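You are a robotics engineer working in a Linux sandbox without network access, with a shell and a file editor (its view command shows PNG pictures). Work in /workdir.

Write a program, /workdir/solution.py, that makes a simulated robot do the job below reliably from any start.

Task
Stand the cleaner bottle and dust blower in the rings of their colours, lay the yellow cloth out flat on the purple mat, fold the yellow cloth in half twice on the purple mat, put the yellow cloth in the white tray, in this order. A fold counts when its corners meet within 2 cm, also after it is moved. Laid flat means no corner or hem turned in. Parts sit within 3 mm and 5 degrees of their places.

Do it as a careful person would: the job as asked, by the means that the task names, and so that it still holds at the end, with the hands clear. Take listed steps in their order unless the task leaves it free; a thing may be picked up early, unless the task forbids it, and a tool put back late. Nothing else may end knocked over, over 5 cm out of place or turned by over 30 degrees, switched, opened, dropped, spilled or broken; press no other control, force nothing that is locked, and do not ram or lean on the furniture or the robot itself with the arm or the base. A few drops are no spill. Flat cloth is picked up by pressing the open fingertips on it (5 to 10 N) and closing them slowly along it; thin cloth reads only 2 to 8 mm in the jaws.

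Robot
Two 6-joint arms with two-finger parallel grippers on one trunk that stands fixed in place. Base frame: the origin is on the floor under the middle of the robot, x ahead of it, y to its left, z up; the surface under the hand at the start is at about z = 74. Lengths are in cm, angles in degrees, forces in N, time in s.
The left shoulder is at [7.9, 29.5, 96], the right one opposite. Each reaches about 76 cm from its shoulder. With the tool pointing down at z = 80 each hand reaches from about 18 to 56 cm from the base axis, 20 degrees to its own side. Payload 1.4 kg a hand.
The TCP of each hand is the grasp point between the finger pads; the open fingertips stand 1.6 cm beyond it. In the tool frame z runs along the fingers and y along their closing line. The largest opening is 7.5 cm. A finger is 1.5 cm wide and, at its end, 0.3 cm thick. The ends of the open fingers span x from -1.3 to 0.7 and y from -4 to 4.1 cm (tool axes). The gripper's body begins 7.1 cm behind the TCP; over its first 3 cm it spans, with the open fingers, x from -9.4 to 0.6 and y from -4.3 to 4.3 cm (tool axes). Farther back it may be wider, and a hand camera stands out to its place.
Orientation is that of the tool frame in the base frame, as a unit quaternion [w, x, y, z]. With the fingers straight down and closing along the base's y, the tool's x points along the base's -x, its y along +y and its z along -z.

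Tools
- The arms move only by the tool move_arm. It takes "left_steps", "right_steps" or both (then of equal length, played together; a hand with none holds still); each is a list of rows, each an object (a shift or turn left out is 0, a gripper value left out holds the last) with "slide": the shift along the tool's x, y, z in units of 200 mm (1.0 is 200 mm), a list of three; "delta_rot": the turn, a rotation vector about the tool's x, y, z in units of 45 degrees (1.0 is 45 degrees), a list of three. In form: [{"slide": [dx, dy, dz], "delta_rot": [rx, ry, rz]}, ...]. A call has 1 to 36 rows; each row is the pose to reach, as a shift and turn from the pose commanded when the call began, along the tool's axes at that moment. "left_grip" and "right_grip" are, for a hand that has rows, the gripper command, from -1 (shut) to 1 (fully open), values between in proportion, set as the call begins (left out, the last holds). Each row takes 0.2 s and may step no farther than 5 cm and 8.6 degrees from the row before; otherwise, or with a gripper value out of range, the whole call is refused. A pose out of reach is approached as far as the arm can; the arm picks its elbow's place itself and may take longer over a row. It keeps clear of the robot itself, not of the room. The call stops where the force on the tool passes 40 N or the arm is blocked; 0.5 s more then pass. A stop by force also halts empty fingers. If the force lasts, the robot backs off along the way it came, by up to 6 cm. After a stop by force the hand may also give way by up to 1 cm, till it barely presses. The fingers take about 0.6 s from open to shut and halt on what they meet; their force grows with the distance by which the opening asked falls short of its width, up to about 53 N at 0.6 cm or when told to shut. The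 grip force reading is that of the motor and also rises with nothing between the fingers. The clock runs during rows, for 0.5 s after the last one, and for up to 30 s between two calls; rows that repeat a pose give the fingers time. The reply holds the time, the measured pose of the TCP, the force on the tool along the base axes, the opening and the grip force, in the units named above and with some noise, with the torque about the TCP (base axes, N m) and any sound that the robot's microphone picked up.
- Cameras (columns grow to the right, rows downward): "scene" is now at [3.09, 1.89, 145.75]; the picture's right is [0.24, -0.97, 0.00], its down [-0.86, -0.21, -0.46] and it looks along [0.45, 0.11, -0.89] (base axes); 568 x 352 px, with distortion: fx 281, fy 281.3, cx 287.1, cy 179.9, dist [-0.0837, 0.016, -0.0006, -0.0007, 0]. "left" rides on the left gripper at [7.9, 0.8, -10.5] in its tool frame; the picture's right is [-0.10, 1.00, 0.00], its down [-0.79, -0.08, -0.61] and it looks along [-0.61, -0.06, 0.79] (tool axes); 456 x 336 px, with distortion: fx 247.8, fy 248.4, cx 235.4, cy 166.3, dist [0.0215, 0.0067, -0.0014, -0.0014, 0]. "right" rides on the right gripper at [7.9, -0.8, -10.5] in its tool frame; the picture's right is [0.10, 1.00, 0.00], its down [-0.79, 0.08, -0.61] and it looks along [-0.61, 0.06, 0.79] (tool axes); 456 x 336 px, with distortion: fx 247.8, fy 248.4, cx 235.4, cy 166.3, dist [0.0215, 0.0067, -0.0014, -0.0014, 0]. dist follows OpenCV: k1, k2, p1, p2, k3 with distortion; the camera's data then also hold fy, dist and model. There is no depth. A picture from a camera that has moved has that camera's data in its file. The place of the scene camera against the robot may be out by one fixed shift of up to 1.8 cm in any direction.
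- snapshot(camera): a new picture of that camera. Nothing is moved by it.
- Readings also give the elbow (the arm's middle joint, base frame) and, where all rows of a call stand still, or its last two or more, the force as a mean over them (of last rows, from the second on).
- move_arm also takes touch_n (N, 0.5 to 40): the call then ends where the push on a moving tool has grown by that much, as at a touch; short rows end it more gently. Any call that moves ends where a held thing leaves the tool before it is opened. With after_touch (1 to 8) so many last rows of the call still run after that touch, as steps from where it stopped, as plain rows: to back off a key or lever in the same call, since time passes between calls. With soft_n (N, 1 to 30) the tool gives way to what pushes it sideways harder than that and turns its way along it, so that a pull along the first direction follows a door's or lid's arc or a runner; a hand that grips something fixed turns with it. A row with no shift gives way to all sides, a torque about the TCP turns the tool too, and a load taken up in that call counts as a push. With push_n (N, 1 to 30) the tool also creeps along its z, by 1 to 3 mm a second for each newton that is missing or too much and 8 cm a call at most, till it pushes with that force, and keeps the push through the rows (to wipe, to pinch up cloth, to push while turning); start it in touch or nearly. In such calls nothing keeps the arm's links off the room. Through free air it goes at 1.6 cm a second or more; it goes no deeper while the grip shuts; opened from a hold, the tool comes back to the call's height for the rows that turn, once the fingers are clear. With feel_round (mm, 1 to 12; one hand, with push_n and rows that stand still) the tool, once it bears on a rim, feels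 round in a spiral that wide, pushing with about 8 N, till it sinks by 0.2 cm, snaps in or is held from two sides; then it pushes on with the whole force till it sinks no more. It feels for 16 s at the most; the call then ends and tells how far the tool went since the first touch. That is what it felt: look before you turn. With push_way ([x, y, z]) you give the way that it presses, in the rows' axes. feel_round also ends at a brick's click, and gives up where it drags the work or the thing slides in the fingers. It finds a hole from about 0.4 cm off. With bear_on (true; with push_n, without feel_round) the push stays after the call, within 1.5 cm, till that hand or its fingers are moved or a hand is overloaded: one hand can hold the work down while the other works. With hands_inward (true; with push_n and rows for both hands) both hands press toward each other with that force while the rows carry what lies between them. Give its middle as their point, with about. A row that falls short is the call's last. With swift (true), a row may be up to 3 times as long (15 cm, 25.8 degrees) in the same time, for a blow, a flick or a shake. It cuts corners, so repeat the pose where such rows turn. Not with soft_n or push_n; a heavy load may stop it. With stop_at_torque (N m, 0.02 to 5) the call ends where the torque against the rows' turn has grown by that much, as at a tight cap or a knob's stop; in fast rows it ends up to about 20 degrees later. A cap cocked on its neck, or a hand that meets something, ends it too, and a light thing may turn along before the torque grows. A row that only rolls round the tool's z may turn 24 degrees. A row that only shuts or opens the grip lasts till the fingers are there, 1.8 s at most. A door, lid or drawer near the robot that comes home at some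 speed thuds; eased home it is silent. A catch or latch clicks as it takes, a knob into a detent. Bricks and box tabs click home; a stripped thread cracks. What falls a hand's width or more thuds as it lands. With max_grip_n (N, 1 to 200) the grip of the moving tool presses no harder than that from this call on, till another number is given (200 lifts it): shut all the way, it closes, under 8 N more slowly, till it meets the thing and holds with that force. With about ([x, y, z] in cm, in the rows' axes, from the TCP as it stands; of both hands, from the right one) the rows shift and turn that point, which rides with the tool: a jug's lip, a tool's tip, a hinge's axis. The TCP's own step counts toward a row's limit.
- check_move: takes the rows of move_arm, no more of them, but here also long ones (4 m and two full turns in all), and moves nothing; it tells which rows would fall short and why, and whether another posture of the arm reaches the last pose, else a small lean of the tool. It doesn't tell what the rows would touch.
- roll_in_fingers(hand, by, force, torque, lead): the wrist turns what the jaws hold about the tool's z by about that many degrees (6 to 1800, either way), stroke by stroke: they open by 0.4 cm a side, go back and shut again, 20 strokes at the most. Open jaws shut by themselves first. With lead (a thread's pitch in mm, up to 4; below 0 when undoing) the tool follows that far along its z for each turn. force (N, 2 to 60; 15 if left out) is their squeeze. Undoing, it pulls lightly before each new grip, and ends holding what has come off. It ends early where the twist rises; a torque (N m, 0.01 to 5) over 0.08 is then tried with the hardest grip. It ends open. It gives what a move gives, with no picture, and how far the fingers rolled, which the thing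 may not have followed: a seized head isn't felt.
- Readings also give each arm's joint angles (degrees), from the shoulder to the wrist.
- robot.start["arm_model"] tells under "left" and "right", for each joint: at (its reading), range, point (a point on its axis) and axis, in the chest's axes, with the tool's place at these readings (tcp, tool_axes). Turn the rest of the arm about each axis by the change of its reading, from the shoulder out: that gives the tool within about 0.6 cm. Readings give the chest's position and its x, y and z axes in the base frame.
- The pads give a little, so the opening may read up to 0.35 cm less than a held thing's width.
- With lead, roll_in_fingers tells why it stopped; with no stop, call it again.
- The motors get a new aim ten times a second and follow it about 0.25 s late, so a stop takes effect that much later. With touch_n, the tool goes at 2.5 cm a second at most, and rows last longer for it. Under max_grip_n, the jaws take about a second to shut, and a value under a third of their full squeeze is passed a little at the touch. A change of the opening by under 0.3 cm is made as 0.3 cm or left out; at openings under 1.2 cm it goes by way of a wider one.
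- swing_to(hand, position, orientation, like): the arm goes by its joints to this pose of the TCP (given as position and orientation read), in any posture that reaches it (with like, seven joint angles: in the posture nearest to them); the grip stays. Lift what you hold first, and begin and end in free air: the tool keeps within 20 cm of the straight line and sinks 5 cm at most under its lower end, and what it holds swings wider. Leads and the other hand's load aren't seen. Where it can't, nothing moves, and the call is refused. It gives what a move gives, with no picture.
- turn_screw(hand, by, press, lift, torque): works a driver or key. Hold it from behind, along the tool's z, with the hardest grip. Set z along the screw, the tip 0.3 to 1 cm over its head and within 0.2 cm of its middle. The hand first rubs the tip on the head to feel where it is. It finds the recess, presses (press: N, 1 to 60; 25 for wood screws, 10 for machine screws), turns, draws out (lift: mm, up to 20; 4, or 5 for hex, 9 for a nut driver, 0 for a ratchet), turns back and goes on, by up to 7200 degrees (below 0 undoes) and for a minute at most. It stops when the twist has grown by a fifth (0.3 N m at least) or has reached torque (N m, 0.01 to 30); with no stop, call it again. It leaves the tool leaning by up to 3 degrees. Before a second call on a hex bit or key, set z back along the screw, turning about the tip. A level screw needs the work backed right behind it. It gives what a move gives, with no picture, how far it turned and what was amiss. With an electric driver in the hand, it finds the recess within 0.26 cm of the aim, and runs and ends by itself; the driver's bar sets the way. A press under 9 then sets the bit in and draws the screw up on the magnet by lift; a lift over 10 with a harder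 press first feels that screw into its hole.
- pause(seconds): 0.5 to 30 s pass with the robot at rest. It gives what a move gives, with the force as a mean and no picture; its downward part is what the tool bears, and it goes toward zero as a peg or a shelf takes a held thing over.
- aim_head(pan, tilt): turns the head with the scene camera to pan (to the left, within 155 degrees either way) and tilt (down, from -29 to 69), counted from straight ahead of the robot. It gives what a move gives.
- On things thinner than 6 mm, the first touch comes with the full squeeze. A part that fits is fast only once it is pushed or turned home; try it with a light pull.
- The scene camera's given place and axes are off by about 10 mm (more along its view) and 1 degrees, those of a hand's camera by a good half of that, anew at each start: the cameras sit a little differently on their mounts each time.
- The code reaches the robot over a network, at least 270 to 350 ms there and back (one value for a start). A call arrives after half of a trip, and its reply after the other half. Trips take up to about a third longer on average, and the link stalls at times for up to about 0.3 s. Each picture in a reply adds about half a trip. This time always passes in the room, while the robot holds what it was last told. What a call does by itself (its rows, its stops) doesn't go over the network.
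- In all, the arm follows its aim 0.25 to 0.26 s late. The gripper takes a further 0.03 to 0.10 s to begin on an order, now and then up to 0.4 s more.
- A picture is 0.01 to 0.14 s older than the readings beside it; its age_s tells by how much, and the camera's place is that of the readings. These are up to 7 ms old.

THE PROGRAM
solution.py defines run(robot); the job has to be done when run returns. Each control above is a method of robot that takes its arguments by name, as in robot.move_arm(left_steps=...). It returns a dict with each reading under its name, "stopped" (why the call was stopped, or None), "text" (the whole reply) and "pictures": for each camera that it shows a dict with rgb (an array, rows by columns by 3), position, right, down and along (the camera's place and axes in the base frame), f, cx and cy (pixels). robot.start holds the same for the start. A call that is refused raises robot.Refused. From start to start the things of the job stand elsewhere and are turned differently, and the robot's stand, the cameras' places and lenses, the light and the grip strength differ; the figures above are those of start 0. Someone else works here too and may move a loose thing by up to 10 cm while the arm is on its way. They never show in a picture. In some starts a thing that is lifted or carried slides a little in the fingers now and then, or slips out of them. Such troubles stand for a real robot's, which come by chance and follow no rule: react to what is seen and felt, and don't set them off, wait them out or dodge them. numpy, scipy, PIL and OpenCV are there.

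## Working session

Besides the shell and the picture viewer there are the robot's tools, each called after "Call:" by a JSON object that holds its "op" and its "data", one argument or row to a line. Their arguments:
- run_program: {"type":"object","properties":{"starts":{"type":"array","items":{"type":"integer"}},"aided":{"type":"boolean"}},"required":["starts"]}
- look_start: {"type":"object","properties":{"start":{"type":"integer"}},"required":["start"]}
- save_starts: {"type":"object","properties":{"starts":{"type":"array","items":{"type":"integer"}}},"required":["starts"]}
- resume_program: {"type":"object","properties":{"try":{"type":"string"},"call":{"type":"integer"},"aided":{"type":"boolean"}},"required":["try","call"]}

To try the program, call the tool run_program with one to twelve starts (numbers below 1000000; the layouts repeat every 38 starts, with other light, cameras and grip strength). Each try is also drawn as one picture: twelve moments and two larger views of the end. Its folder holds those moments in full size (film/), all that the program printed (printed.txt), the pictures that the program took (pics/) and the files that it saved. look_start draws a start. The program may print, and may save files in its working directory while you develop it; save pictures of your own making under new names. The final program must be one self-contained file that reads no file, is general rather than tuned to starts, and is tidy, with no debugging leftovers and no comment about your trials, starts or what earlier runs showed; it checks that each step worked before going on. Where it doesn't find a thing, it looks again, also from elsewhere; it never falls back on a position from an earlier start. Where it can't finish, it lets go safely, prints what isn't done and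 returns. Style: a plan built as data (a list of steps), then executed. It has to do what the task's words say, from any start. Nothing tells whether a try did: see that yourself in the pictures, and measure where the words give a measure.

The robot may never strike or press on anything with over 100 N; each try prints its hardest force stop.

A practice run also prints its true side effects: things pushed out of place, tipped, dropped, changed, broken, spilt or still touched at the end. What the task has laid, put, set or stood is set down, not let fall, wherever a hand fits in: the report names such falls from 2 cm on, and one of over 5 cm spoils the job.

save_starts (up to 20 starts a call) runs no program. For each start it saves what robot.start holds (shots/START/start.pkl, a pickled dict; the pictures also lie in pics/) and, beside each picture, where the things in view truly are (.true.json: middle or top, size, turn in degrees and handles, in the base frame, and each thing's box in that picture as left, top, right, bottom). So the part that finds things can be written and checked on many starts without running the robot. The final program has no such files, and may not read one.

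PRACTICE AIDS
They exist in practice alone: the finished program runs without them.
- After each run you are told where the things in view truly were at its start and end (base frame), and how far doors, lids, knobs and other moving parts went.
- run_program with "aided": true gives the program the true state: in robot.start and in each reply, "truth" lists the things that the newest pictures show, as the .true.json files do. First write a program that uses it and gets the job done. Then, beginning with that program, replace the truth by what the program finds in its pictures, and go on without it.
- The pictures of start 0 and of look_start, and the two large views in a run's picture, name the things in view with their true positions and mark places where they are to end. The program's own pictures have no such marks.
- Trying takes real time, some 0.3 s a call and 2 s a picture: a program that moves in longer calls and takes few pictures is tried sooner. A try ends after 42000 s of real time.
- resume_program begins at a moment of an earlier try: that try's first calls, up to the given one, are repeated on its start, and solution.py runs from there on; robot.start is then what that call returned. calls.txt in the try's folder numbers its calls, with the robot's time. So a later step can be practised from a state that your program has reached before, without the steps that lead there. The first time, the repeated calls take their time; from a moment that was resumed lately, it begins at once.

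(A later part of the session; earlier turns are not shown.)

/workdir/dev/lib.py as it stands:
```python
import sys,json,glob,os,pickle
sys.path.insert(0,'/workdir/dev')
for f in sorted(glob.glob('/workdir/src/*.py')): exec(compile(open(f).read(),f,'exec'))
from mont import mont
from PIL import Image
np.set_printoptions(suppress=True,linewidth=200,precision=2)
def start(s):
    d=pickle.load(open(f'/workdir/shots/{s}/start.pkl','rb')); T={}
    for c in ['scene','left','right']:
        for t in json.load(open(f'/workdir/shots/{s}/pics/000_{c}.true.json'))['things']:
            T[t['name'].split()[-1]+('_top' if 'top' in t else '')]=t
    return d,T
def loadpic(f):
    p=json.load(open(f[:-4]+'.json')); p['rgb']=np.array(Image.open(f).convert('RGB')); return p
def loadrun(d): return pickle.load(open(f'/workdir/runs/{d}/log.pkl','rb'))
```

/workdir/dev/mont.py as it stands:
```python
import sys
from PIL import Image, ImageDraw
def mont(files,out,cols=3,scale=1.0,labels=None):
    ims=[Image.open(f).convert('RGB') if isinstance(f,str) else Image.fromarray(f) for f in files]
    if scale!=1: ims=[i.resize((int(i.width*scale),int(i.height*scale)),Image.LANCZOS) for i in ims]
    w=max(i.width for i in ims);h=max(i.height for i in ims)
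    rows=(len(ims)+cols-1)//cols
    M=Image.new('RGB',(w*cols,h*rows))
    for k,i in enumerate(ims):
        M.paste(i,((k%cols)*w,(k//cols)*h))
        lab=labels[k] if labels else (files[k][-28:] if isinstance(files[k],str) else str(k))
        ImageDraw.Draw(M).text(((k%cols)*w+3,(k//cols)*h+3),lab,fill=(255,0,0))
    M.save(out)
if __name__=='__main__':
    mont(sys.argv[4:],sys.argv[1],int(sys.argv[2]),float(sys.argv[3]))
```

Call:
{"op": "run_program", "data": {
  "starts": [0,1,2,3,5,7],
  "aided": true
}}

```text
start 0: the program ran to its end; ended at 1043 s after 408 calls; force stops 0; side effects: none; picture: runs/018_start0/film.png
truly, at the start (base frame, cm): blue screen cleaner bottle middle [42.9, 16.1, 81.2], turned -69.0 degrees; red dust blower middle [60.9, 7.5, 80.4], turned 2.0 degrees; yellow cloth middle [43.9, -23.8, 75.8], its own corners [[37.6, -19.3, 74.1], [36.0, -30.8, 74.1], [51.3, -24.1, 74.1], [43.5, -15.6, 74.5]], 25% lying open; purple mat top [54.6, 8.6, 74.0], turned -90.0 degrees; white tray top [36.8, 46.9, 74.4], turned -90.0 degrees; white tray middle [40.6, 46.9, 75.8], turned -90.0 degrees
truly, at the end (base frame, cm): blue screen cleaner bottle middle [53.0, 51.9, 81.6], turned -22.0 degrees; yellow cloth middle [54.7, 5.5, 74.3], its own corners [[65.2, 20.3, 75.1], [66.6, -11.9, 75.6], [37.0, -11.3, 74.4], [39.1, 23.3, 74.5]], 87% lying open; purple mat top [54.6, 8.6, 74.0], turned -90.0 degrees; white tray middle [40.6, 46.9, 75.8], turned -90.0 degrees
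Trouble the yellow cloth does not lie flat

start 1: the program ran to its end; ended at 1491 s after 655 calls; force stops 0; side effects: none; picture: runs/018_start1/film.png
truly, at the start (base frame, cm): blue screen cleaner bottle middle [46.8, 6.0, 81.2], turned 112.0 degrees; red dust blower middle [38.6, 17.0, 80.4], turned -73.0 degrees; yellow cloth middle [43.0, -30.8, 75.8], its own corners [[37.9, -27.2, 74.1], [36.4, -37.6, 74.4], [53.3, -30.5, 74.1], [43.7, -23.0, 74.1]], 26% lying open; purple mat top [49.6, -1.4, 74.0], turned -90.0 degrees; white tray top [31.8, 36.9, 74.4], turned -90.0 degrees; white tray middle [35.6, 36.9, 75.8], turned -90.0 degrees; red-taped hard disk middle [32.6, 64.8, 79.6], turned -90.0 degrees; disk holder middle [32.6, 64.8, 75.6], turned -90.0 degrees; hard disk middle [32.6, 78.2, 80.4], turned -90.0 degrees; blue hold-down bar middle [32.6, 84.8, 86.1], turned -90.0 degrees; disk dock middle [32.6, 84.8, 80.7], turned -90.0 degrees
truly, at the end (base frame, cm): blue screen cleaner bottle middle [48.2, 41.9, 81.6], turned 144.0 degrees; red dust blower middle [48.2, 31.8, 80.8], turned -56.0 degrees; yellow cloth middle [37.5, -21.3, 75.0], its own corners [[42.9, -12.7, 74.1], [37.6, -43.9, 76.2], [28.8, -12.8, 76.8], [41.3, 0.2, 74.1]], 41% lying open; purple mat top [49.6, -1.4, 74.0], turned -90.0 degrees; white tray top [31.8, 36.9, 74.4], turned -90.0 degrees; white tray middle [35.6, 36.9, 75.8], turned -90.0 degrees; red-taped hard disk middle [32.6, 64.8, 79.6], turned -90.0 degrees; disk holder middle [32.6, 64.8, 75.6], turned -90.0 degrees
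Trouble the yellow cloth does not lie flat

start 2: the program ran to its end; ended at 660 s after 273 calls; force stops 0; side effects: none; picture: runs/018_start2/film.png
truly, at the start (base frame, cm): blue screen cleaner bottle middle [45.7, 18.4, 81.2], turned -124.0 degrees; red dust blower middle [41.2, 10.5, 80.4], turned -105.0 degrees; yellow cloth middle [36.3, -31.6, 75.8], its own corners [[31.9, -27.4, 74.1], [27.0, -36.3, 75.2], [46.6, -33.2, 74.1], [37.3, -23.3, 74.1]], 25% lying open; purple mat top [49.6, 8.6, 74.0], turned -90.0 degrees; white tray top [31.8, 46.9, 74.4], turned -90.0 degrees; white tray middle [35.6, 46.9, 75.8], turned -90.0 degrees; red-taped hard disk middle [32.6, 74.8, 79.6], turned -90.0 degrees; disk holder middle [32.6, 74.8, 75.6], turned -90.0 degrees
truly, at the end (base frame, cm): blue screen cleaner bottle middle [48.0, 52.0, 81.6], turned -22.0 degrees; red dust blower middle [47.9, 41.7, 80.8], turned -61.0 degrees; yellow cloth middle [44.3, -13.0, 75.1], its own corners [[39.6, 8.3, 75.0], [42.7, -13.7, 74.1], [42.8, -34.1, 74.1], [38.0, -3.3, 74.1]], 32% lying open; purple mat top [49.6, 8.6, 74.0], turned -90.0 degrees; white tray top [31.8, 46.9, 74.4], turned -90.0 degrees; white tray middle [35.6, 46.9, 75.8], turned -90.0 degrees
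Trouble the yellow cloth does not lie flat

start 3: the program ran to its end; ended at 1029 s after 422 calls; force stops 0; side effects: none; picture: runs/018_start3/film.png
truly, at the start (base frame, cm): blue screen cleaner bottle middle [47.9, 4.4, 81.2], turned 11.0 degrees; red dust blower middle [39.9, 13.2, 80.4], turned -119.0 degrees; yellow cloth middle [41.8, -27.1, 75.7], its own corners [[37.3, -22.7, 74.1], [34.2, -32.4, 74.1], [46.9, -29.4, 74.5], [43.5, -18.8, 74.1]], 26% lying open; purple mat top [49.6, 3.6, 74.0], turned -90.0 degrees; white tray top [31.8, 41.9, 74.4], turned -90.0 degrees; white tray middle [35.6, 41.9, 75.8], turned -90.0 degrees
truly, at the end (base frame, cm): blue screen cleaner bottle middle [48.1, 47.0, 81.6], turned 50.0 degrees; red dust blower middle [48.1, 36.8, 80.8], turned -84.0 degrees; yellow cloth middle [34.7, -17.7, 75.2], its own corners [[35.2, -8.7, 77.8], [39.5, -34.4, 76.5], [26.0, -8.6, 74.3], [39.3, 2.5, 74.1]], 35% lying open; purple mat top [49.6, 3.6, 74.0], turned -90.0 degrees; white tray top [31.8, 41.9, 74.4], turned -90.0 degrees; white tray middle [35.6, 41.9, 75.8], turned -90.0 degrees; red-taped hard disk middle [32.6, 69.8, 79.6], turned -90.0 degrees; disk holder middle [32.6, 69.8, 75.6], turned -90.0 degrees
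Trouble the yellow cloth does not lie flat

start 5: the program ran to its end; ended at 279 s after 165 calls; force stops 0; side effects: none; picture: runs/018_start5/film.png
truly, at the start (base frame, cm): blue screen cleaner bottle middle [48.3, 19.9, 81.2], turned -175.0 degrees; red dust blower middle [52.3, 8.8, 80.4], turned -170.0 degrees; yellow cloth middle [49.4, -29.5, 75.9], its own corners [[48.5, -23.5, 74.1], [39.0, -29.7, 74.3], [54.5, -33.4, 74.1], [53.4, -23.1, 75.4]], 24% lying open; purple mat top [59.6, 3.6, 74.0], turned -90.0 degrees; white tray top [41.8, 41.9, 74.4], turned -90.0 degrees; white tray middle [45.6, 41.9, 75.8], turned -90.0 degrees; red-taped hard disk middle [42.6, 69.8, 79.6], turned -90.0 degrees; disk holder middle [42.6, 69.8, 75.6], turned -90.0 degrees; hard disk middle [42.6, 83.2, 80.4], turned -90.0 degrees
truly, at the end (base frame, cm): blue screen cleaner bottle middle [57.9, 46.9, 81.6], turned -144.0 degrees; red dust blower middle [62.0, 35.8, 80.1], turned -139.0 degrees; yellow cloth middle [49.4, -29.5, 75.9], its own corners [[48.5, -23.5, 74.1], [39.0, -29.7, 74.3], [54.5, -33.4, 74.1], [53.4, -23.1, 75.4]], 24% lying open; purple mat top [59.6, 3.6, 74.0], turned -90.0 degrees; white tray top [41.8, 41.9, 74.4], turned -90.0 degrees; white tray middle [45.6, 41.9, 75.8], turned -90.0 degrees; red-taped hard disk middle [42.6, 69.8, 79.6], turned -90.0 degrees; disk holder middle [42.6, 69.8, 75.6], turned -90.0 degrees
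Trouble the dust blower does not stand in its ring

start 7: the program ran to its end; ended at 1270 s after 492 calls; force stops 0; side effects: none; picture: runs/018_start7/film.png
truly, at the start (base frame, cm): blue screen cleaner bottle middle [50.0, 16.2, 81.2], turned -26.0 degrees; red dust blower middle [31.4, 22.7, 80.4], turned 3.0 degrees; yellow cloth middle [47.6, -32.1, 75.9], its own corners [[46.0, -26.2, 74.1], [38.4, -33.7, 74.1], [53.2, -36.9, 74.1], [50.0, -25.2, 74.6]], 25% lying open; purple mat top [49.6, 3.6, 74.0], turned -90.0 degrees; white tray top [31.8, 41.9, 74.4], turned -90.0 degrees; white tray middle [35.6, 41.9, 75.8], turned -90.0 degrees; red-taped hard disk middle [32.6, 69.8, 79.6], turned -90.0 degrees; disk holder middle [32.6, 69.8, 75.6], turned -90.0 degrees; hard disk middle [32.6, 83.2, 80.4], turned -90.0 degrees
truly, at the end (base frame, cm): blue screen cleaner bottle middle [48.0, 47.0, 81.6], turned 15.0 degrees; yellow cloth middle [54.4, -0.6, 74.6], its own corners [[63.4, 14.7, 76.2], [35.9, 13.4, 74.1], [47.1, -13.3, 74.1], [67.4, -13.7, 76.3]], 72% lying open; purple mat top [49.6, 3.6, 74.0], turned -90.0 degrees; white tray middle [35.6, 41.9, 75.8], turned -90.0 degrees
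Trouble the yellow cloth does not lie flat
```

```bash
cd /workdir && for s in 0 1; do echo == $s; sed -n '/saved stood/,$p' runs/018_start$s/dbg.txt | cut -c1-210; done
```

```text
== 0
[86] saved stood
[87]   <spread> t=144 open 0.25 top 5.9 (36.2 -19.4 0.1) (34.5 -30.9 0.1) (49.9 -24.3 0.1) (42.2 -15.8 0.5) sides [11.6 16.7 11.5  7. ]
[87] flat? False share 0.254 sides [19.9 10.9 21.3 13. ] diag [22.2 25.2] ang [119, 140, 148, 81] dev -2.5/0.9 -1.5/0.0 -3.2/0.2 -2.2/0.0
[87] -- open_out ()
[94] pinched right [ 34.17 -19.72] yaw -50 lean 8 gap 0.3 7.1
[94] -- trail ()
[98]   <hold_corner> t=179 open 0.32 top 5.4 (42.6 -32.4 2.2) (37.1 -5.7 0.1) (39.6 6.2 0.1) (32.9 -14.4 0.1) sides [27.3 12.1 21.6 20.6]
[108] pinched right [40.01  3.29] yaw -70 lean 8 gap 0.28 8.8
[108] -- trail ()
[112]   <hold_corner> t=221 open 0.36 top 4.5 (38.7 11.2 3.4) (35.9 -1.0 0.1) (41.1 -33.9 4.2) (41.4 -8.4 0.1) sides [12.9 33.6 25.8 20.1]
[118] pinched left [35.24 -3.54] yaw -70 lean 8 gap 0.19 14.9
[125]   <open_out> t=262 open 0.77 top 3.4 (35.9 26.3 0.1) (60.7 21.1 0.5) (59.6 -7.3 1.9) (39.2 -8.5 1.2) sides [25.4 28.4 20.5 35. ]
[126]    REACH left hand  row 16 (row 16: the arm would meet the other arm; short by 2.6 cm and 1.0 degrees)
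[126] SETBACK the left hand does not get at the cloth [3.98, 0.28]
[127]   <setback> t=267 open 0.77 top 3.4 (35.9 26.3 0.1) (60.7 21.1 0.5) (59.6 -7.4 1.9) (39.2 -8.5 1.2) sides [25.4 28.5 20.5 35. ]
[128]    REACH right hand row 1 (row 1: the arm would meet the other arm; short by 1.4 cm and 4.0 degrees)
[130]    REACH left hand  row 1 (row 1: the arm would meet the other arm; short by 0.9 cm and 0.0 degrees)
[130]    REACH right hand row 1 (row 1: the arm would meet the other arm; short by 1.5 cm and 1.0 degrees)
[132]   <spread> t=275 open 0.78 top 2.4 (35.9 26.3 0.1) (60.7 21.0 0.5) (60.2 -9.4 1.1) (39.2 -8.5 1.2) sides [25.4 30.4 21.  35. ]
[132] flat? False share 0.782 sides [27.4 27.2 30.6 34.7] diag [39.3 45. ] ang [104, 95, 143, 100] dev -2.0/0.5 -0.7/1.4 -4.0/0.0 -1.3/0.0
[132] -- open_out ()
[139] pinched right [41.11 -6.02] yaw 55 lean 8 gap 0.25 12.2
[139] -- trail ()
[143]   <hold_corner> t=311 open 0.36 top 5.8 (33.4 -6.7 0.1) (45.2 9.7 0.2) (36.8 -10.2 0.1) (41.5 -34.3 4.6) sides [20.2 21.6 25.  29.2]
[153] pinched right [44.02  7.16] yaw 68 lean 16 gap 0.24 8.4
[153] -- trail ()
[157]   <hold_corner> t=351 open 0.41 top 4.6 (42.1 -2.3 1.9) (45.3 -32.1 1.8) (43.5 -3.6 2.4) (31.4 8.3 0.1) sides [30.  28.6 17.1 15.1]
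[167] pinched right [31.78  5.38] yaw -260 lean 8 gap 0.25 6.7
[167] -- trail ()
[171]   <hold_corner> t=393 open 0.38 top 4.8 (45.7 -5.9 0.1) (35.4 11.0 0.7) (38.1 -4.1 0.1) (44.9 -31.5 1.3) sides [19.8 15.4 28.2 25.6]
[177] pinched left [ 35.27 -15.9 ] yaw -58 lean 16 gap 0.18 52.9
[178]    REACH right hand row 16 (row 16: the arm would meet the other arm; short by 1.5 cm and 0.0 degrees)
[178] SETBACK the cloth did not come along [0.18, 0.24]
[179]   <setback> t=412 open 0.15 top 25.0 (37.6 -1.0 0.1) (29.0 11.5 0.1) (31.9 12.9 6.7) (35.3 -9.1 21.5) sides [15.1  7.3 26.7 23. ]
[184]   <spread> t=422 open 0.24 top 5.7 (37.6 -0.7 0.1) (28.4 12.0 0.1) (35.3 12.5 1.2) (29.8 -13.1 0.1) sides [15.7  7.  26.3 14.7]
[184] flat? False share 0.234 sides [10.2 24.  13.3 27.6] diag [30.1 26.2] ang [68, 114, 108, 140] dev -0.5/0.9 -1.6/1.8 -1.6/0.1 -2.2/1.6
[184] -- open_out ()
[191] pinched right [ 30.62 -10.31] yaw 70 lean 8 gap 0.24 53.5
[191] -- trail ()
[195]   <hold_corner> t=455 open 0.45 top 7.3 (39.2 -12.9 0.1) (37.7 10.2 0.9) (44.0 -5.0 0.1) (41.4 -33.9 3.8) sides [23.2 16.4 29.3 21.5]
[205] SETBACK the cloth did not come along [7.48, 0.0]
[206]   <setback> t=474 open 0.47 top 3.9 (39.2 -12.9 0.1) (37.7 10.1 0.9) (44.0 -5.0 0.1) (42.8 -35.5 0.1) sides [23.1 16.3 30.5 22.8]
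[210]   <spread> t=482 open 0.47 top 3.9 (39.2 -12.9 0.1) (37.7 10.1 0.9) (44.0 -5.0 0.1) (42.8 -35.5 0.1) sides [23.1 16.3 30.5 22.8]
[210] flat? False share 0.483 sides [ 7.2 42.  16.8 34.6] diag [45.3 33.7] ang [64, 148, 106, 124] dev -0.7/0.0 -9.0/0.0 -1.0/0.0 -0.3/2.9
[210] -- open_out ()
[217] pinched right [ 43.39 -32.7 ] yaw 60 lean 0 gap 0.24 53.0
[217] -- trail ()
[221]   <hold_corner> t=515 open 0.43 top 7.8 (40.8 -13.9 0.1) (36.3 7.7 0.8) (45.4 -6.4 0.1) (41.1 -33.0 3.5) sides [22.1 16.8 27.2 19.4]
[231] SETBACK the cloth did not come along [3.98, 0.0]
[232]   <setback> t=535 open 0.45 top 4.3 (40.7 -13.9 0.1) (36.3 7.6 0.8) (45.4 -6.4 0.1) (41.8 -34.7 0.1) sides [22.  16.7 28.5 20.7]
[236]   <spread> t=543 open 0.45 top 4.3 (40.7 -13.9 0.1) (36.2 7.6 0.8) (45.4 -6.4 0.1) (41.8 -34.7 0.1) sides [22.  16.8 28.5 20.7]
[236] flat? False share 0.471 sides [ 6.  35.9 12.3 42.4] diag [38. 42.] ang [61, 146, 171, 106] dev -0.7/0.0 -5.3/0.0 -0.9/0.0 -6.1/2.0
[236] -- open_out ()
[243] pinched right [ 43.54 -32.65] yaw 35 lean 8 gap 0.29 52.6
[243] -- trail ()
[247]   <hold_corner> t=576 open 0.48 top 7.6 (42.6 -6.1 0.1) (38.7 8.6 0.8) (43.7 -5.5 0.9) (41.1 -34.0 3.1) sides [15.2 14.9 28.8 28.2]
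[257] pinched right [39.16  6.21] yaw -262 lean 8 gap 0.22 16.4
[257] -- trail ()
[261]   <hold_corner> t=616 open 0.46 top 5.0 (50.7 -5.0 0.1) (44.3 -30.6 2.9) (35.7 -7.9 0.2) (26.9 6.9 1.2) sides [26.5 24.4 17.3 26.6]
[271] pinched right [27.28  4.6 ] yaw -255 lean 8 gap 0.22 21.4
[271] -- trail ()
[275]   <hold_corner> t=658 open 0.49 top 4.4 (41.2 -4.5 0.1) (28.3 9.1 0.1) (37.9 -4.9 0.7) (43.8 -30.3 2.8) sides [18.7 17.  26.1 26. ]
[281] pinched left [46.56 -4.78] yaw -101 lean 24 gap 0.28 12.2
[288]   <open_out> t=700 open 0.75 top 3.7 (30.2 0.2 0.1) (43.0 31.0 0.1) (56.3 19.1 0.3) (64.4 -5.0 0.6) sides [33.4 17.9 25.4 34.5]
[295] pinched left [33.48  1.29] yaw 27 lean 8 gap 0.19 11.2
[302]   <spread> t=744 open 0.76 top 2.9 (63.8 17.3 2.9) (36.7 20.0 2.4) (35.7 -10.7 0.4) (65.3 -13.3 0.5) sides [27.2 30.8 29.7 30.7]
[302] flat? False share 0.766 sides [30.2 31.  28.9 30.7] diag [41.8 43.7] ang [89, 64, 115, 117] dev -0.3/1.8 -0.7/0.6 -0.9/0.0 -2.6/0.0
[302] -- lay_again (False)
[309] pinched left [39.16 17.82] yaw -55 lean 8 gap 0.23 11.6
[316] pinched right [36.29 -6.86] yaw 61 lean 8 gap 0.32 52.5
[323]   <spread> t=800 open 0.86 top 2.4 (60.7 20.9 0.2) (26.7 18.6 1.4) (29.3 -14.2 0.3) (60.4 -14.3 0.6) sides [34.1 32.9 31.1 35.2]
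[323] flat? False share 0.866 sides [32.  34.7 32.9 33.2] diag [46.6 47.3] ang [75, 95, 98, 95] dev -0.5/2.5 -0.7/0.0 -1.4/0.0 -1.0/1.1
[323] -- lay_again (True)
[330] pinched left [59.3  18.99] yaw 49 lean 24 gap 0.2 53.1
[337] SETBACK the cloth did not come along [0.2, 0.01]
[338]   <setback> t=837 open 0.84 top 2.3 (60.3 21.5 1.1) (27.4 19.3 1.5) (28.7 -14.0 0.2) (62.2 -12.3 0.1) sides [33.  33.4 33.6 33.8]
[343]   <spread> t=849 open 0.79 top 3.2 (57.8 17.5 0.7) (27.4 19.2 1.5) (28.7 -13.8 0.2) (63.0 -7.1 0.1) sides [30.4 33.1 35.  25.1]
[343] flat? False share 0.792 sides [34.6 30.3 26.5 32.8] diag [43.5 43.9] ang [87, 103, 131, 100] dev -1.2/0.2 -2.5/0.0 -1.3/0.4 -0.6/1.0
[343] -- open_out ()
[350] pinched right [29.01 19.22] yaw -245 lean 24 gap 0.22 53.0
[350] -- trail ()
[354]   <hold_corner> t=882 open 0.43 top 5.7 (39.4 -8.4 0.2) (43.4 -32.0 5.3) (36.5 -11.1 4.2) (34.8 8.2 0.6) sides [24.4 22.  19.7 17.3]
[364] pinched right [35.75  5.53] yaw -255 lean 8 gap 0.18 53.0
[364] -- trail ()
[368]   <hold_corner> t=918 open 0.51 top 4.6 (41.0 -6.2 0.4) (27.8 6.5 1.7) (39.9 -3.8 0.3) (43.3 -30.5 3.0) sides [18.4 16.  27.  24.5]
[378] pinched right [28.49  4.97] yaw -250 lean 8 gap 0.13 53.8
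[378] -- trail ()
[382]   <hold_corner> t=957 open 0.33 top 5.0 (43.1 -1.9 0.6) (43.1 -32.4 4.7) (44.1 -2.7 1.9) (37.1 12.5 1.7) sides [30.8 29.8 16.7 15.6]
[388] pinched left [32.3  -2.07] yaw -66 lean 8 gap 0.37 19.1
[395]   <open_out> t=999 open 0.56 top 4.0 (37.6 10.7 0.1) (61.6 -10.0 3.2) (55.9 19.4 0.8) (52.1 28.6 2.4) sides [31.8 30.  10.1 23.2]
[402] pinched left [40.97 10.81] yaw 11 lean 8 gap 0.3 9.7
[407] TROUBLE the yellow cloth does not lie flat
[408]   <trouble> t=1042 open 0.87 top 2.5 (64.2 19.9 1.1) (65.3 -12.3 1.6) (35.7 -11.4 0.4) (38.2 23.2 0.5) sides [32.2 29.6 34.7 26.3]
== 1
[260] saved stood
[261]   <spread> t=412 open 0.26 top 6.3 (38.0 -27.4 0.1) (36.6 -37.8 0.4) (53.5 -30.6 0.1) (43.8 -23.1 0.1) sides [10.5 18.3 12.2  7.2]
[261] flat? False share 0.253 sides [22.7 11.9 19.  10.4] diag [21.6 25.4] ang [154, 150, 141, 127] dev -2.9/0.0 -3.0/0.0 -2.1/0.0 -1.6/0.0
[261] -- open_out ()
[268] pinched right [ 56.72 -34.38] yaw -14 lean 8 gap 0.2 6.3
[268] -- trail ()
[272]   <hold_corner> t=449 open 0.34 top 4.3 (33.6 -3.7 0.1) (40.6 -9.9 1.6) (44.3 -36.1 0.4) (43.8 -20.6 0.1) sides [ 9.5 26.6 15.5 19.8]
[282] pinched right [34.07 -6.46] yaw -264 lean 8 gap 0.27 14.9
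[282] -- trail ()
[286]   <hold_corner> t=490 open 0.31 top 4.3 (40.2 -39.0 3.4) (36.0 -15.2 0.1) (42.1 2.6 1.1) (39.1 -12.5 0.1) sides [24.4 18.8 15.3 26.7]
[296] pinched right [41.67  0.17] yaw 67 lean 8 gap 0.2 59.4
[296] -- trail ()
[300]   <hold_corner> t=527 open 0.45 top 5.8 (50.1 -2.3 1.6) (23.0 -17.4 0.1) (39.0 -39.8 4.8) (21.7 -16.9 0.4) sides [31.  27.9 29.1 32. ]
[310] pinched right [49.87 -3.83] yaw 46 lean 8 gap 0.15 60.2
[310] -- trail ()
[314]   <hold_corner> t=564 open 0.41 top 4.3 (39.0 -39.8 4.0) (44.1 -11.1 0.3) (50.9 2.8 0.1) (27.8 -13.4 0.1) sides [29.3 15.5 28.2 28.9]
[320] pinched left [ 30.35 -15.95] yaw -68 lean 16 gap 0.2 9.6
[327]   <open_out> t=607 open 0.76 top 2.9 (64.0 -13.2 2.8) (31.1 -14.6 1.0) (31.3 20.1 0.2) (59.7 12.1 2.1) sides [33.1 34.7 29.5 25.7]
[328]    REACH left hand  row 14 (row 14: the arm would meet the other arm; short by 0.6 cm and 0.0 degrees)
[328] SETBACK the left hand does not get at the cloth [3.99, 0.13]
[329]   <setback> t=611 open 0.76 top 2.9 (64.0 -13.2 2.8) (31.1 -14.6 1.0) (31.3 20.1 0.2) (59.7 12.1 2.1) sides [33.1 34.7 29.5 25.7]
[330]    REACH right hand row 4 (row 4: the arm would meet the other arm; short by 1.8 cm and 6.0 degrees)
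[334]   <spread> t=621 open 0.76 top 3.7 (62.4 -12.7 2.9) (31.1 -14.5 1.1) (31.3 20.1 0.2) (59.7 12.1 2.1) sides [31.5 34.6 29.5 24.9]
[334] flat? False share 0.775 sides [33.4 26.7 32.  33.6] diag [41.7 46.9] ang [97, 46, 117, 97] dev -0.6/1.6 -0.4/4.3 -1.5/0.0 -1.5/0.0
[334] -- open_out ()
[341] pinched right [ 32.32 -11.43] yaw 72 lean 8 gap 0.26 13.8
[341] -- trail ()
[345]   <hold_corner> t=657 open 0.41 top 4.6 (39.0 -13.9 0.1) (36.3 -42.0 4.6) (33.0 -14.7 0.1) (51.8 -1.3 0.1) sides [28.6 27.9 23.1 17.9]
[355] SETBACK the cloth did not come along [7.48, 0.0]
[356]   <setback> t=682 open 0.41 top 3.4 (39.0 -13.9 0.1) (35.4 -41.4 2.9) (33.0 -14.7 0.1) (52.5 -1.3 0.2) sides [27.9 26.9 23.7 18.4]
[360]   <spread> t=689 open 0.42 top 3.3 (39.0 -13.9 0.1) (35.4 -41.4 2.9) (33.0 -14.7 0.1) (54.2 -1.5 0.2) sides [27.9 26.9 25.  19.6]
[360] flat? False share 0.442 sides [ 2.3 43.5  3.  43.5] diag [42.9 44.2] ang [107, 81, 128, 111] dev -0.4/0.0 -2.2/0.0 -0.8/0.0 -15.6/0.0
[360] -- open_out ()
[367] pinched right [ 37.96 -39.68] yaw 78 lean 0 gap 0.26 60.0
[367] -- trail ()
[371]   <hold_corner> t=724 open 0.39 top 6.3 (37.6 -13.3 0.1) (35.5 -41.3 5.1) (28.6 -15.5 0.1) (51.7 -2.2 1.2) sides [28.5 27.1 26.7 17.9]
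[381] pinched right [51.54 -4.12] yaw 62 lean 16 gap 0.2 60.1
[381] -- trail ()
[385]   <hold_corner> t=760 open 0.37 top 5.7 (30.3 -13.4 1.7) (37.1 2.3 1.1) (38.8 -20.1 0.1) (38.6 -40.0 5.7) sides [17.2 22.5 20.7 28.1]
[395] pinched right [37.79  0.05] yaw -268 lean 8 gap 0.23 20.9
[395] -- trail ()
[399]   <hold_corner> t=802 open 0.33 top 5.2 (38.7 -15.7 0.1) (37.9 -39.3 1.5) (36.4 -19.3 0.7) (25.7 -3.7 2.1) sides [23.7 20.1 18.9 17.7]
[409] pinched right [29.66 -5.39] yaw -57 lean 8 gap 0.24 24.6
[409] -- trail ()
[413]   <hold_corner> t=844 open 0.39 top 4.5 (32.7 -17.9 0.1) (45.1 -0.4 0.8) (35.3 -13.0 0.2) (37.9 -44.1 3.6) sides [21.4 15.9 31.4 26.9]
[416] SETBACK no corner of the cloth came free [3.99, 3.94]
[417]   <setback> t=851 open 0.40 top 3.1 (32.7 -18.3 0.1) (44.9 -0.5 0.8) (35.3 -13.0 0.2) (38.7 -44.1 1.0) sides [21.6 15.7 31.3 26.5]
[421]   <spread> t=856 open 0.40 top 3.1 (32.7 -18.3 0.1) (44.9 -0.5 0.8) (35.3 -13.0 0.2) (38.7 -44.1 1.0) sides [21.6 15.7 31.3 26.5]
[421] flat? False share 0.403 sides [ 2.3 43.8 13.2 35.9] diag [43.5 36.8] ang [77, 65, 107, 175] dev -0.4/0.0 -5.1/0.1 -0.9/0.0 -5.0/0.0
[421] -- open_out ()
[428] pinched right [ 38.02 -41.91] yaw -72 lean 8 gap 0.33 59.6
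[428] -- trail ()
[432]   <hold_corner> t=889 open 0.37 top 6.5 (35.7 -23.0 0.7) (36.8 -2.5 1.4) (43.3 -24.7 0.1) (38.8 -39.8 3.0) sides [20.5 23.2 16.  17.2]
[442] pinched right [36.89 -4.35] yaw -269 lean 8 gap 0.26 17.5
[442] -- trail ()
[446]   <hold_corner> t=930 open 0.41 top 5.3 (36.8 -12.8 1.6) (38.2 -40.5 5.3) (50.5 -17.7 2.9) (29.3 -4.2 0.1) sides [28.  26.  25.3 11.5]
[456] pinched right [28.23 -3.07] yaw -263 lean 8 gap 0.23 59.4
[456] -- trail ()
[460]   <hold_corner> t=971 open 0.31 top 6.5 (40.5 -18.2 0.4) (34.2 -0.5 1.1) (40.9 -18.3 0.6) (36.2 -41.8 2.4) sides [18.8 19.1 24.  24.1]
[470] pinched right [34.85 -2.62] yaw -261 lean 8 gap 0.26 8.6
[470] -- trail ()
[474]   <hold_corner> t=1012 open 0.40 top 4.3 (37.6 -14.2 1.9) (37.8 -38.8 2.3) (43.4 -20.7 1.2) (28.6 -1.6 3.0) sides [24.6 18.9 24.2 15.5]
[477] SETBACK no corner of the cloth came free [3.99, 4.04]
[478]   <setback> t=1018 open 0.41 top 4.0 (37.6 -14.3 1.9) (37.1 -44.8 2.4) (43.4 -20.6 1.2) (28.5 -1.8 3.0) sides [30.5 25.  24.1 15.4]
[482]   <spread> t=1024 open 0.41 top 4.0 (37.6 -14.3 1.9) (37.1 -44.8 2.4) (43.4 -20.6 1.2) (28.5 -1.8 3.0) sides [30.5 25.  24.1 15.4]
[482] flat? False share 0.411 sides [ 2.5 33.9 21.3 43.7] diag [33.2 45.4] ang [121, 56, 125, 88] dev -0.5/0.0 -0.9/0.9 -1.8/0.0 -4.6/0.0
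[482] -- open_out ()
[489] pinched right [ 37.25 -43.46] yaw -88 lean 8 gap 0.18 60.1
[489] -- trail ()
[493]   <hold_corner> t=1058 open 0.43 top 6.5 (38.3 -13.4 0.2) (38.4 -40.3 6.1) (27.8 -12.9 2.0) (41.8 -2.5 0.1) sides [27.5 29.6 17.5 11.4]
[503] pinched right [43.32 -2.86] yaw 65 lean 8 gap 0.2 59.5
[503] -- trail ()
[507]   <hold_corner> t=1096 open 0.45 top 4.5 (37.5 -12.1 1.2) (39.0 0.1 0.6) (36.7 -14.0 1.4) (38.1 -40.8 2.0) sides [12.3 14.3 26.8 28.7]
[517] pinched right [38.91 -2.3 ] yaw 85 lean 8 gap 0.16 60.2
[517] -- trail ()
[521]   <hold_corner> t=1133 open 0.35 top 4.7 (41.7 -13.1 0.1) (38.6 -38.8 1.7) (41.9 -22.0 3.0) (31.4 -1.4 2.4) sides [25.9 17.1 23.2 15.8]
[531] pinched right [30.96 -3.28] yaw -63 lean 8 gap 0.2 60.2
[531] -- trail ()
[535]   <hold_corner> t=1176 open 0.43 top 4.6 (36.4 -9.9 0.2) (34.1 -2.0 0.1) (32.8 -13.0 1.0) (33.6 -42.1 4.4) sides [ 8.2 11.1 29.3 32.6]
[538] SETBACK no corner of the cloth came free [3.99, 3.98]
[539]   <setback> t=1182 open 0.44 top 3.1 (36.4 -9.9 0.2) (34.1 -2.0 0.1) (32.8 -13.0 1.0) (35.1 -41.5 2.6) sides [ 8.2 11.1 28.6 31.7]
[543]   <spread> t=1188 open 0.44 top 3.1 (36.4 -9.9 0.2) (34.1 -2.0 0.1) (32.8 -13.0 1.0) (35.1 -41.5 2.6) sides [ 8.2 11.1 28.6 31.7]
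[543] flat? False share 0.443 sides [ 1.9 35.1 19.7 40.5] diag [35.1 41.5] ang [99, 86, 115, 131] dev -0.5/0.0 -1.8/0.0 -1.8/0.0 -6.5/0.0
[543] -- open_out ()
[550] pinched right [ 36.98 -40.44] yaw -266 lean 8 gap 0.23 60.0
[550] -- trail ()
[554]   <hold_corner> t=1222 open 0.48 top 5.7 (35.7 -9.9 0.2) (30.8 1.4 0.1) (40.7 -17.5 0.1) (37.7 -40.9 5.7) sides [12.3 21.3 24.3 31.5]
[564]    STOPPED stopped in row 2 (right hand): the held thing left the tool; the commanded pose is now the measured one
[564] SETBACK the cloth did not come along [3.99, 0.0]
[565]   <setback> t=1247 open 0.50 top 3.4 (35.7 -11.6 0.7) (30.9 0.5 0.1) (40.8 -18.1 0.1) (41.2 -42.1 1.3) sides [13.  21.  24.1 31.1]
[569]   <spread> t=1255 open 0.50 top 3.4 (35.7 -11.6 0.7) (30.9 0.5 0.1) (40.8 -18.1 0.1) (41.2 -42.1 1.3) sides [13.  21.  24.1 31.1]
[569] flat? False share 0.510 sides [ 5.6 35.6 20.2 42.2] diag [34.3 45.8] ang [147, 96, 117, 101] dev -0.5/0.0 -1.4/0.4 -0.6/0.2 -8.7/0.0
[569] -- open_out ()
[576] pinched right [31.89 -1.95] yaw -259 lean 8 gap 0.21 59.4
[576] -- trail ()
[580]   <hold_corner> t=1289 open 0.54 top 4.1 (31.7 -13.4 2.2) (40.2 -39.6 1.7) (20.7 -16.5 0.1) (48.4 -1.8 1.3) sides [27.5 30.3 31.4 20.3]
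[590] SETBACK the cloth did not come along [3.99, 0.0]
[591]   <setback> t=1313 open 0.56 top 3.4 (31.7 -13.5 1.5) (37.0 -37.8 3.0) (20.5 -16.9 0.3) (49.1 -1.6 1.2) sides [24.9 26.8 32.4 21. ]
[595]   <spread> t=1321 open 0.56 top 3.4 (31.7 -13.5 1.5) (37.0 -37.8 3.0) (20.5 -16.9 0.3) (49.1 -1.6 1.2) sides [24.9 26.8 32.4 21. ]
[595] flat? False share 0.579 sides [35.5 10.6 32.6 30.6] diag [42.2 34.4] ang [106, 127, 105, 73] dev -1.3/0.2 -0.4/0.0 -1.0/1.3 -3.6/0.0
[595] -- open_out ()
[602] pinched right [ 52.55 -10.52] yaw -0 lean 8 gap 0.34 15.9
[602] -- trail ()
[606]   <hold_corner> t=1357 open 0.38 top 4.7 (27.8 -27.3 0.1) (49.3 -9.8 0.6) (40.6 -14.8 1.1) (39.4 -35.5 1.4) sides [27.7 10.1 20.7 14.2]
[616] pinched right [ 50.68 -11.7 ] yaw 49 lean 8 gap 0.46 17.6
[616] -- trail ()
[620]   <hold_corner> t=1398 open 0.42 top 4.5 (35.0 -13.6 0.4) (37.8 -41.0 2.3) (41.7 -15.1 1.6) (29.0 -2.3 1.7) sides [27.6 26.1 18.  12.9]
[630] pinched right [29.59 -3.84] yaw -265 lean 8 gap 0.24 9.2
[630] -- trail ()
[634]   <hold_corner> t=1440 open 0.43 top 4.5 (42.0 -14.8 0.4) (27.1 -1.1 1.7) (49.4 -14.9 0.1) (39.3 -39.5 3.0) sides [20.3 26.2 26.7 24.9]
[644] pinched right [27.33 -2.93] yaw -269 lean 8 gap 0.24 12.8
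[644] -- trail ()
[648]   <hold_corner> t=1481 open 0.40 top 4.6 (42.9 -12.7 0.1) (39.8 -39.9 2.7) (28.8 -12.9 2.7) (41.3 0.3 0.1) sides [27.4 29.1 18.3 13.1]
[651] SETBACK no corner of the cloth came free [3.99, 4.04]
[652]   <setback> t=1487 open 0.41 top 3.8 (42.9 -12.8 0.1) (37.8 -44.1 2.2) (28.8 -13.0 2.8) (41.3 0.1 0.1) sides [31.7 32.3 18.2 13. ]
[654] TROUBLE the yellow cloth does not lie flat
[655]   <trouble> t=1490 open 0.41 top 3.8 (42.9 -12.8 0.1) (37.8 -44.1 2.2) (28.8 -13.0 2.8) (41.3 0.1 0.1) sides [31.7 32.3 18.2 13. ]
```

```bash
cd /workdir && cat dev/g.py dev/top.py dev/replay.py
```

```text
# usage: g.py run [xscale] [ccols] [substring filters]: montage of tagged pictures
import sys,pickle,numpy as np
sys.path.insert(0,'/workdir/dev')
from mont import mont
scale=.75; cols=4; runs=[]; filt=[]
for a in sys.argv[1:]:
    if a[0]=='x' and a[1] in '.0123': scale=float(a[1:])
    elif a[0]=='c' and a[1:].isdigit(): cols=int(a[1:])
    elif '_start' in a: runs.append(a)
    else: filt.append(a)
ims=[];labs=[]
for run in runs:
    D=pickle.load(open(f'/workdir/runs/{run}/log.pkl','rb')); L=D['log']
    for tag,n in D['extra']:
        c=L[n-1][1]['camera']
        if filt and not any((f==tag+':'+c or f==tag or (f.endswith('*') and tag.startswith(f[:-1])) or f==':'+c) for f in filt): continue
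        im=L[n-1][2]['pictures'][c]['rgb']
        ims.append(np.ascontiguousarray(np.array(__import__('cv2').resize(im[40:280,122:448],(456,336))) if c=='scene' else im[::-1,::-1])); labs.append(f'{run[9:]} {n} {tag}')
mont(ims,'/workdir/view/a.png',cols,scale,labs)
# usage: top.py run state n n ...: pictures laid onto the table plane (x up, y left), 5 cm ticks, true corners marked
exec(open('/workdir/dev/replay.py').read())
def top(w,v,box=(20,68,-24,28),k=9,z=.3):
    X,Y=np.meshgrid(np.arange(box[1],box[0],-1/k),np.arange(box[3],box[2],-1/k),indexing='ij')
    px=v.project(at(np.stack([X,Y],-1),w.table+z)).astype(np.float32)
    im=cv2.remap(v.rgb,px,None,cv2.INTER_CUBIC)
    P=lambda p:(int((box[3]-p[1])*k),int((box[1]-p[0])*k))
    for a in range(0,80,5):
        for b in range(-60,60,5): cv2.circle(im,P((a,b)),2 if a%10==0 and b%10==0 else 1,(255,255,255),-1)
    for a in range(0,80,10): cv2.putText(im,str(a),P((a,box[3])),0,.4,(255,255,255))
    for b in range(-60,60,10): cv2.putText(im,str(b),P((box[0]+.5,b)),0,.4,(255,255,255))
    if 'cloth' in v.truth and hasattr(w,'tm'):
        for c in v.truth['cloth']['own_corners']: cv2.circle(im,P(w.survey.from_mat((np.array(c[:2])-w.tm[:2])@turn([0,0,w.survey.mat_yaw if abs(w.survey.mat_yaw)>20 else 0])[:2,:2])),3,(255,0,0),1)
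    return im,P
def find_tm(w):
    for l in w.log:
        for t in l[2].get('truth',[]):
            if 'mat' in t['name'] and 'top' in t: w.tm=np.array(t['top']); return
if __name__=='__main__':
    w=replay(sys.argv[1],sys.argv[2] if '/' in sys.argv[2] else None); find_tm(w)
    ns=[int(a) for a in sys.argv[3:]]
    mont([top(w,view_at(w,n))[0] for n in ns],'/workdir/view/a.png',min(len(ns),4),1,[str(n) for n in ns])
exec(open('/workdir/dev/lib.py').read())
class Fake:
    def __init__(s,D): s.start=D['start']; s.log=D['log']; s.i=0
    def __getattr__(s,name):
        def f(**kw):
            n,k,r,dt=s.log[s.i]; s.i+=1
            assert n==name,(n,name,s.i); return r
        return f
def replay(run,state=None):
    D=loadrun(run); f=Fake(D)
    if state:
        S=pickle.load(open(f'/workdir/runs/{state}.pkl','rb')); f.start.update(S['start'])
        w=Worker(f); sv=w.survey; sv.state,sv.prior,sv.mounts,w.tray=S['state'],S['prior'],S['mounts'],S['tray']
        for h,a in w.arms.items(): a.offsets=sv.state[sv.PARTS[h]][:6]
    else:
        w=Worker(f); w.calibrate()
    w.log=D['log']; w.extra=D['extra']; return w
def view_at(w,n):
    "view of the snapshot at or before call n (1-based)"
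    i=n-1
    while w.log[i][0]!='snapshot': i-=1
    j=i
    while j>=0 and 'left_position' not in w.log[j][2]: j-=1
    for a in w.arms.values(): a.take(w.log[j][2] if j>=0 else w.rig.robot.start)
    c=w.log[i][1]['camera']; v=w.survey.view(c,w.log[i][2]['pictures'][c]); v.truth={t['name'].split()[-1]+('_top' if 'top' in t else ''):t for t in w.log[i][2].get('truth',[])}; v.n=i+1
    return v
```

```bash
cd /workdir && python dev/g.py 018_start0 x.6 c6 hold_corner:scene open_out:scene spread:scene trouble
```

```text
(no output)
```

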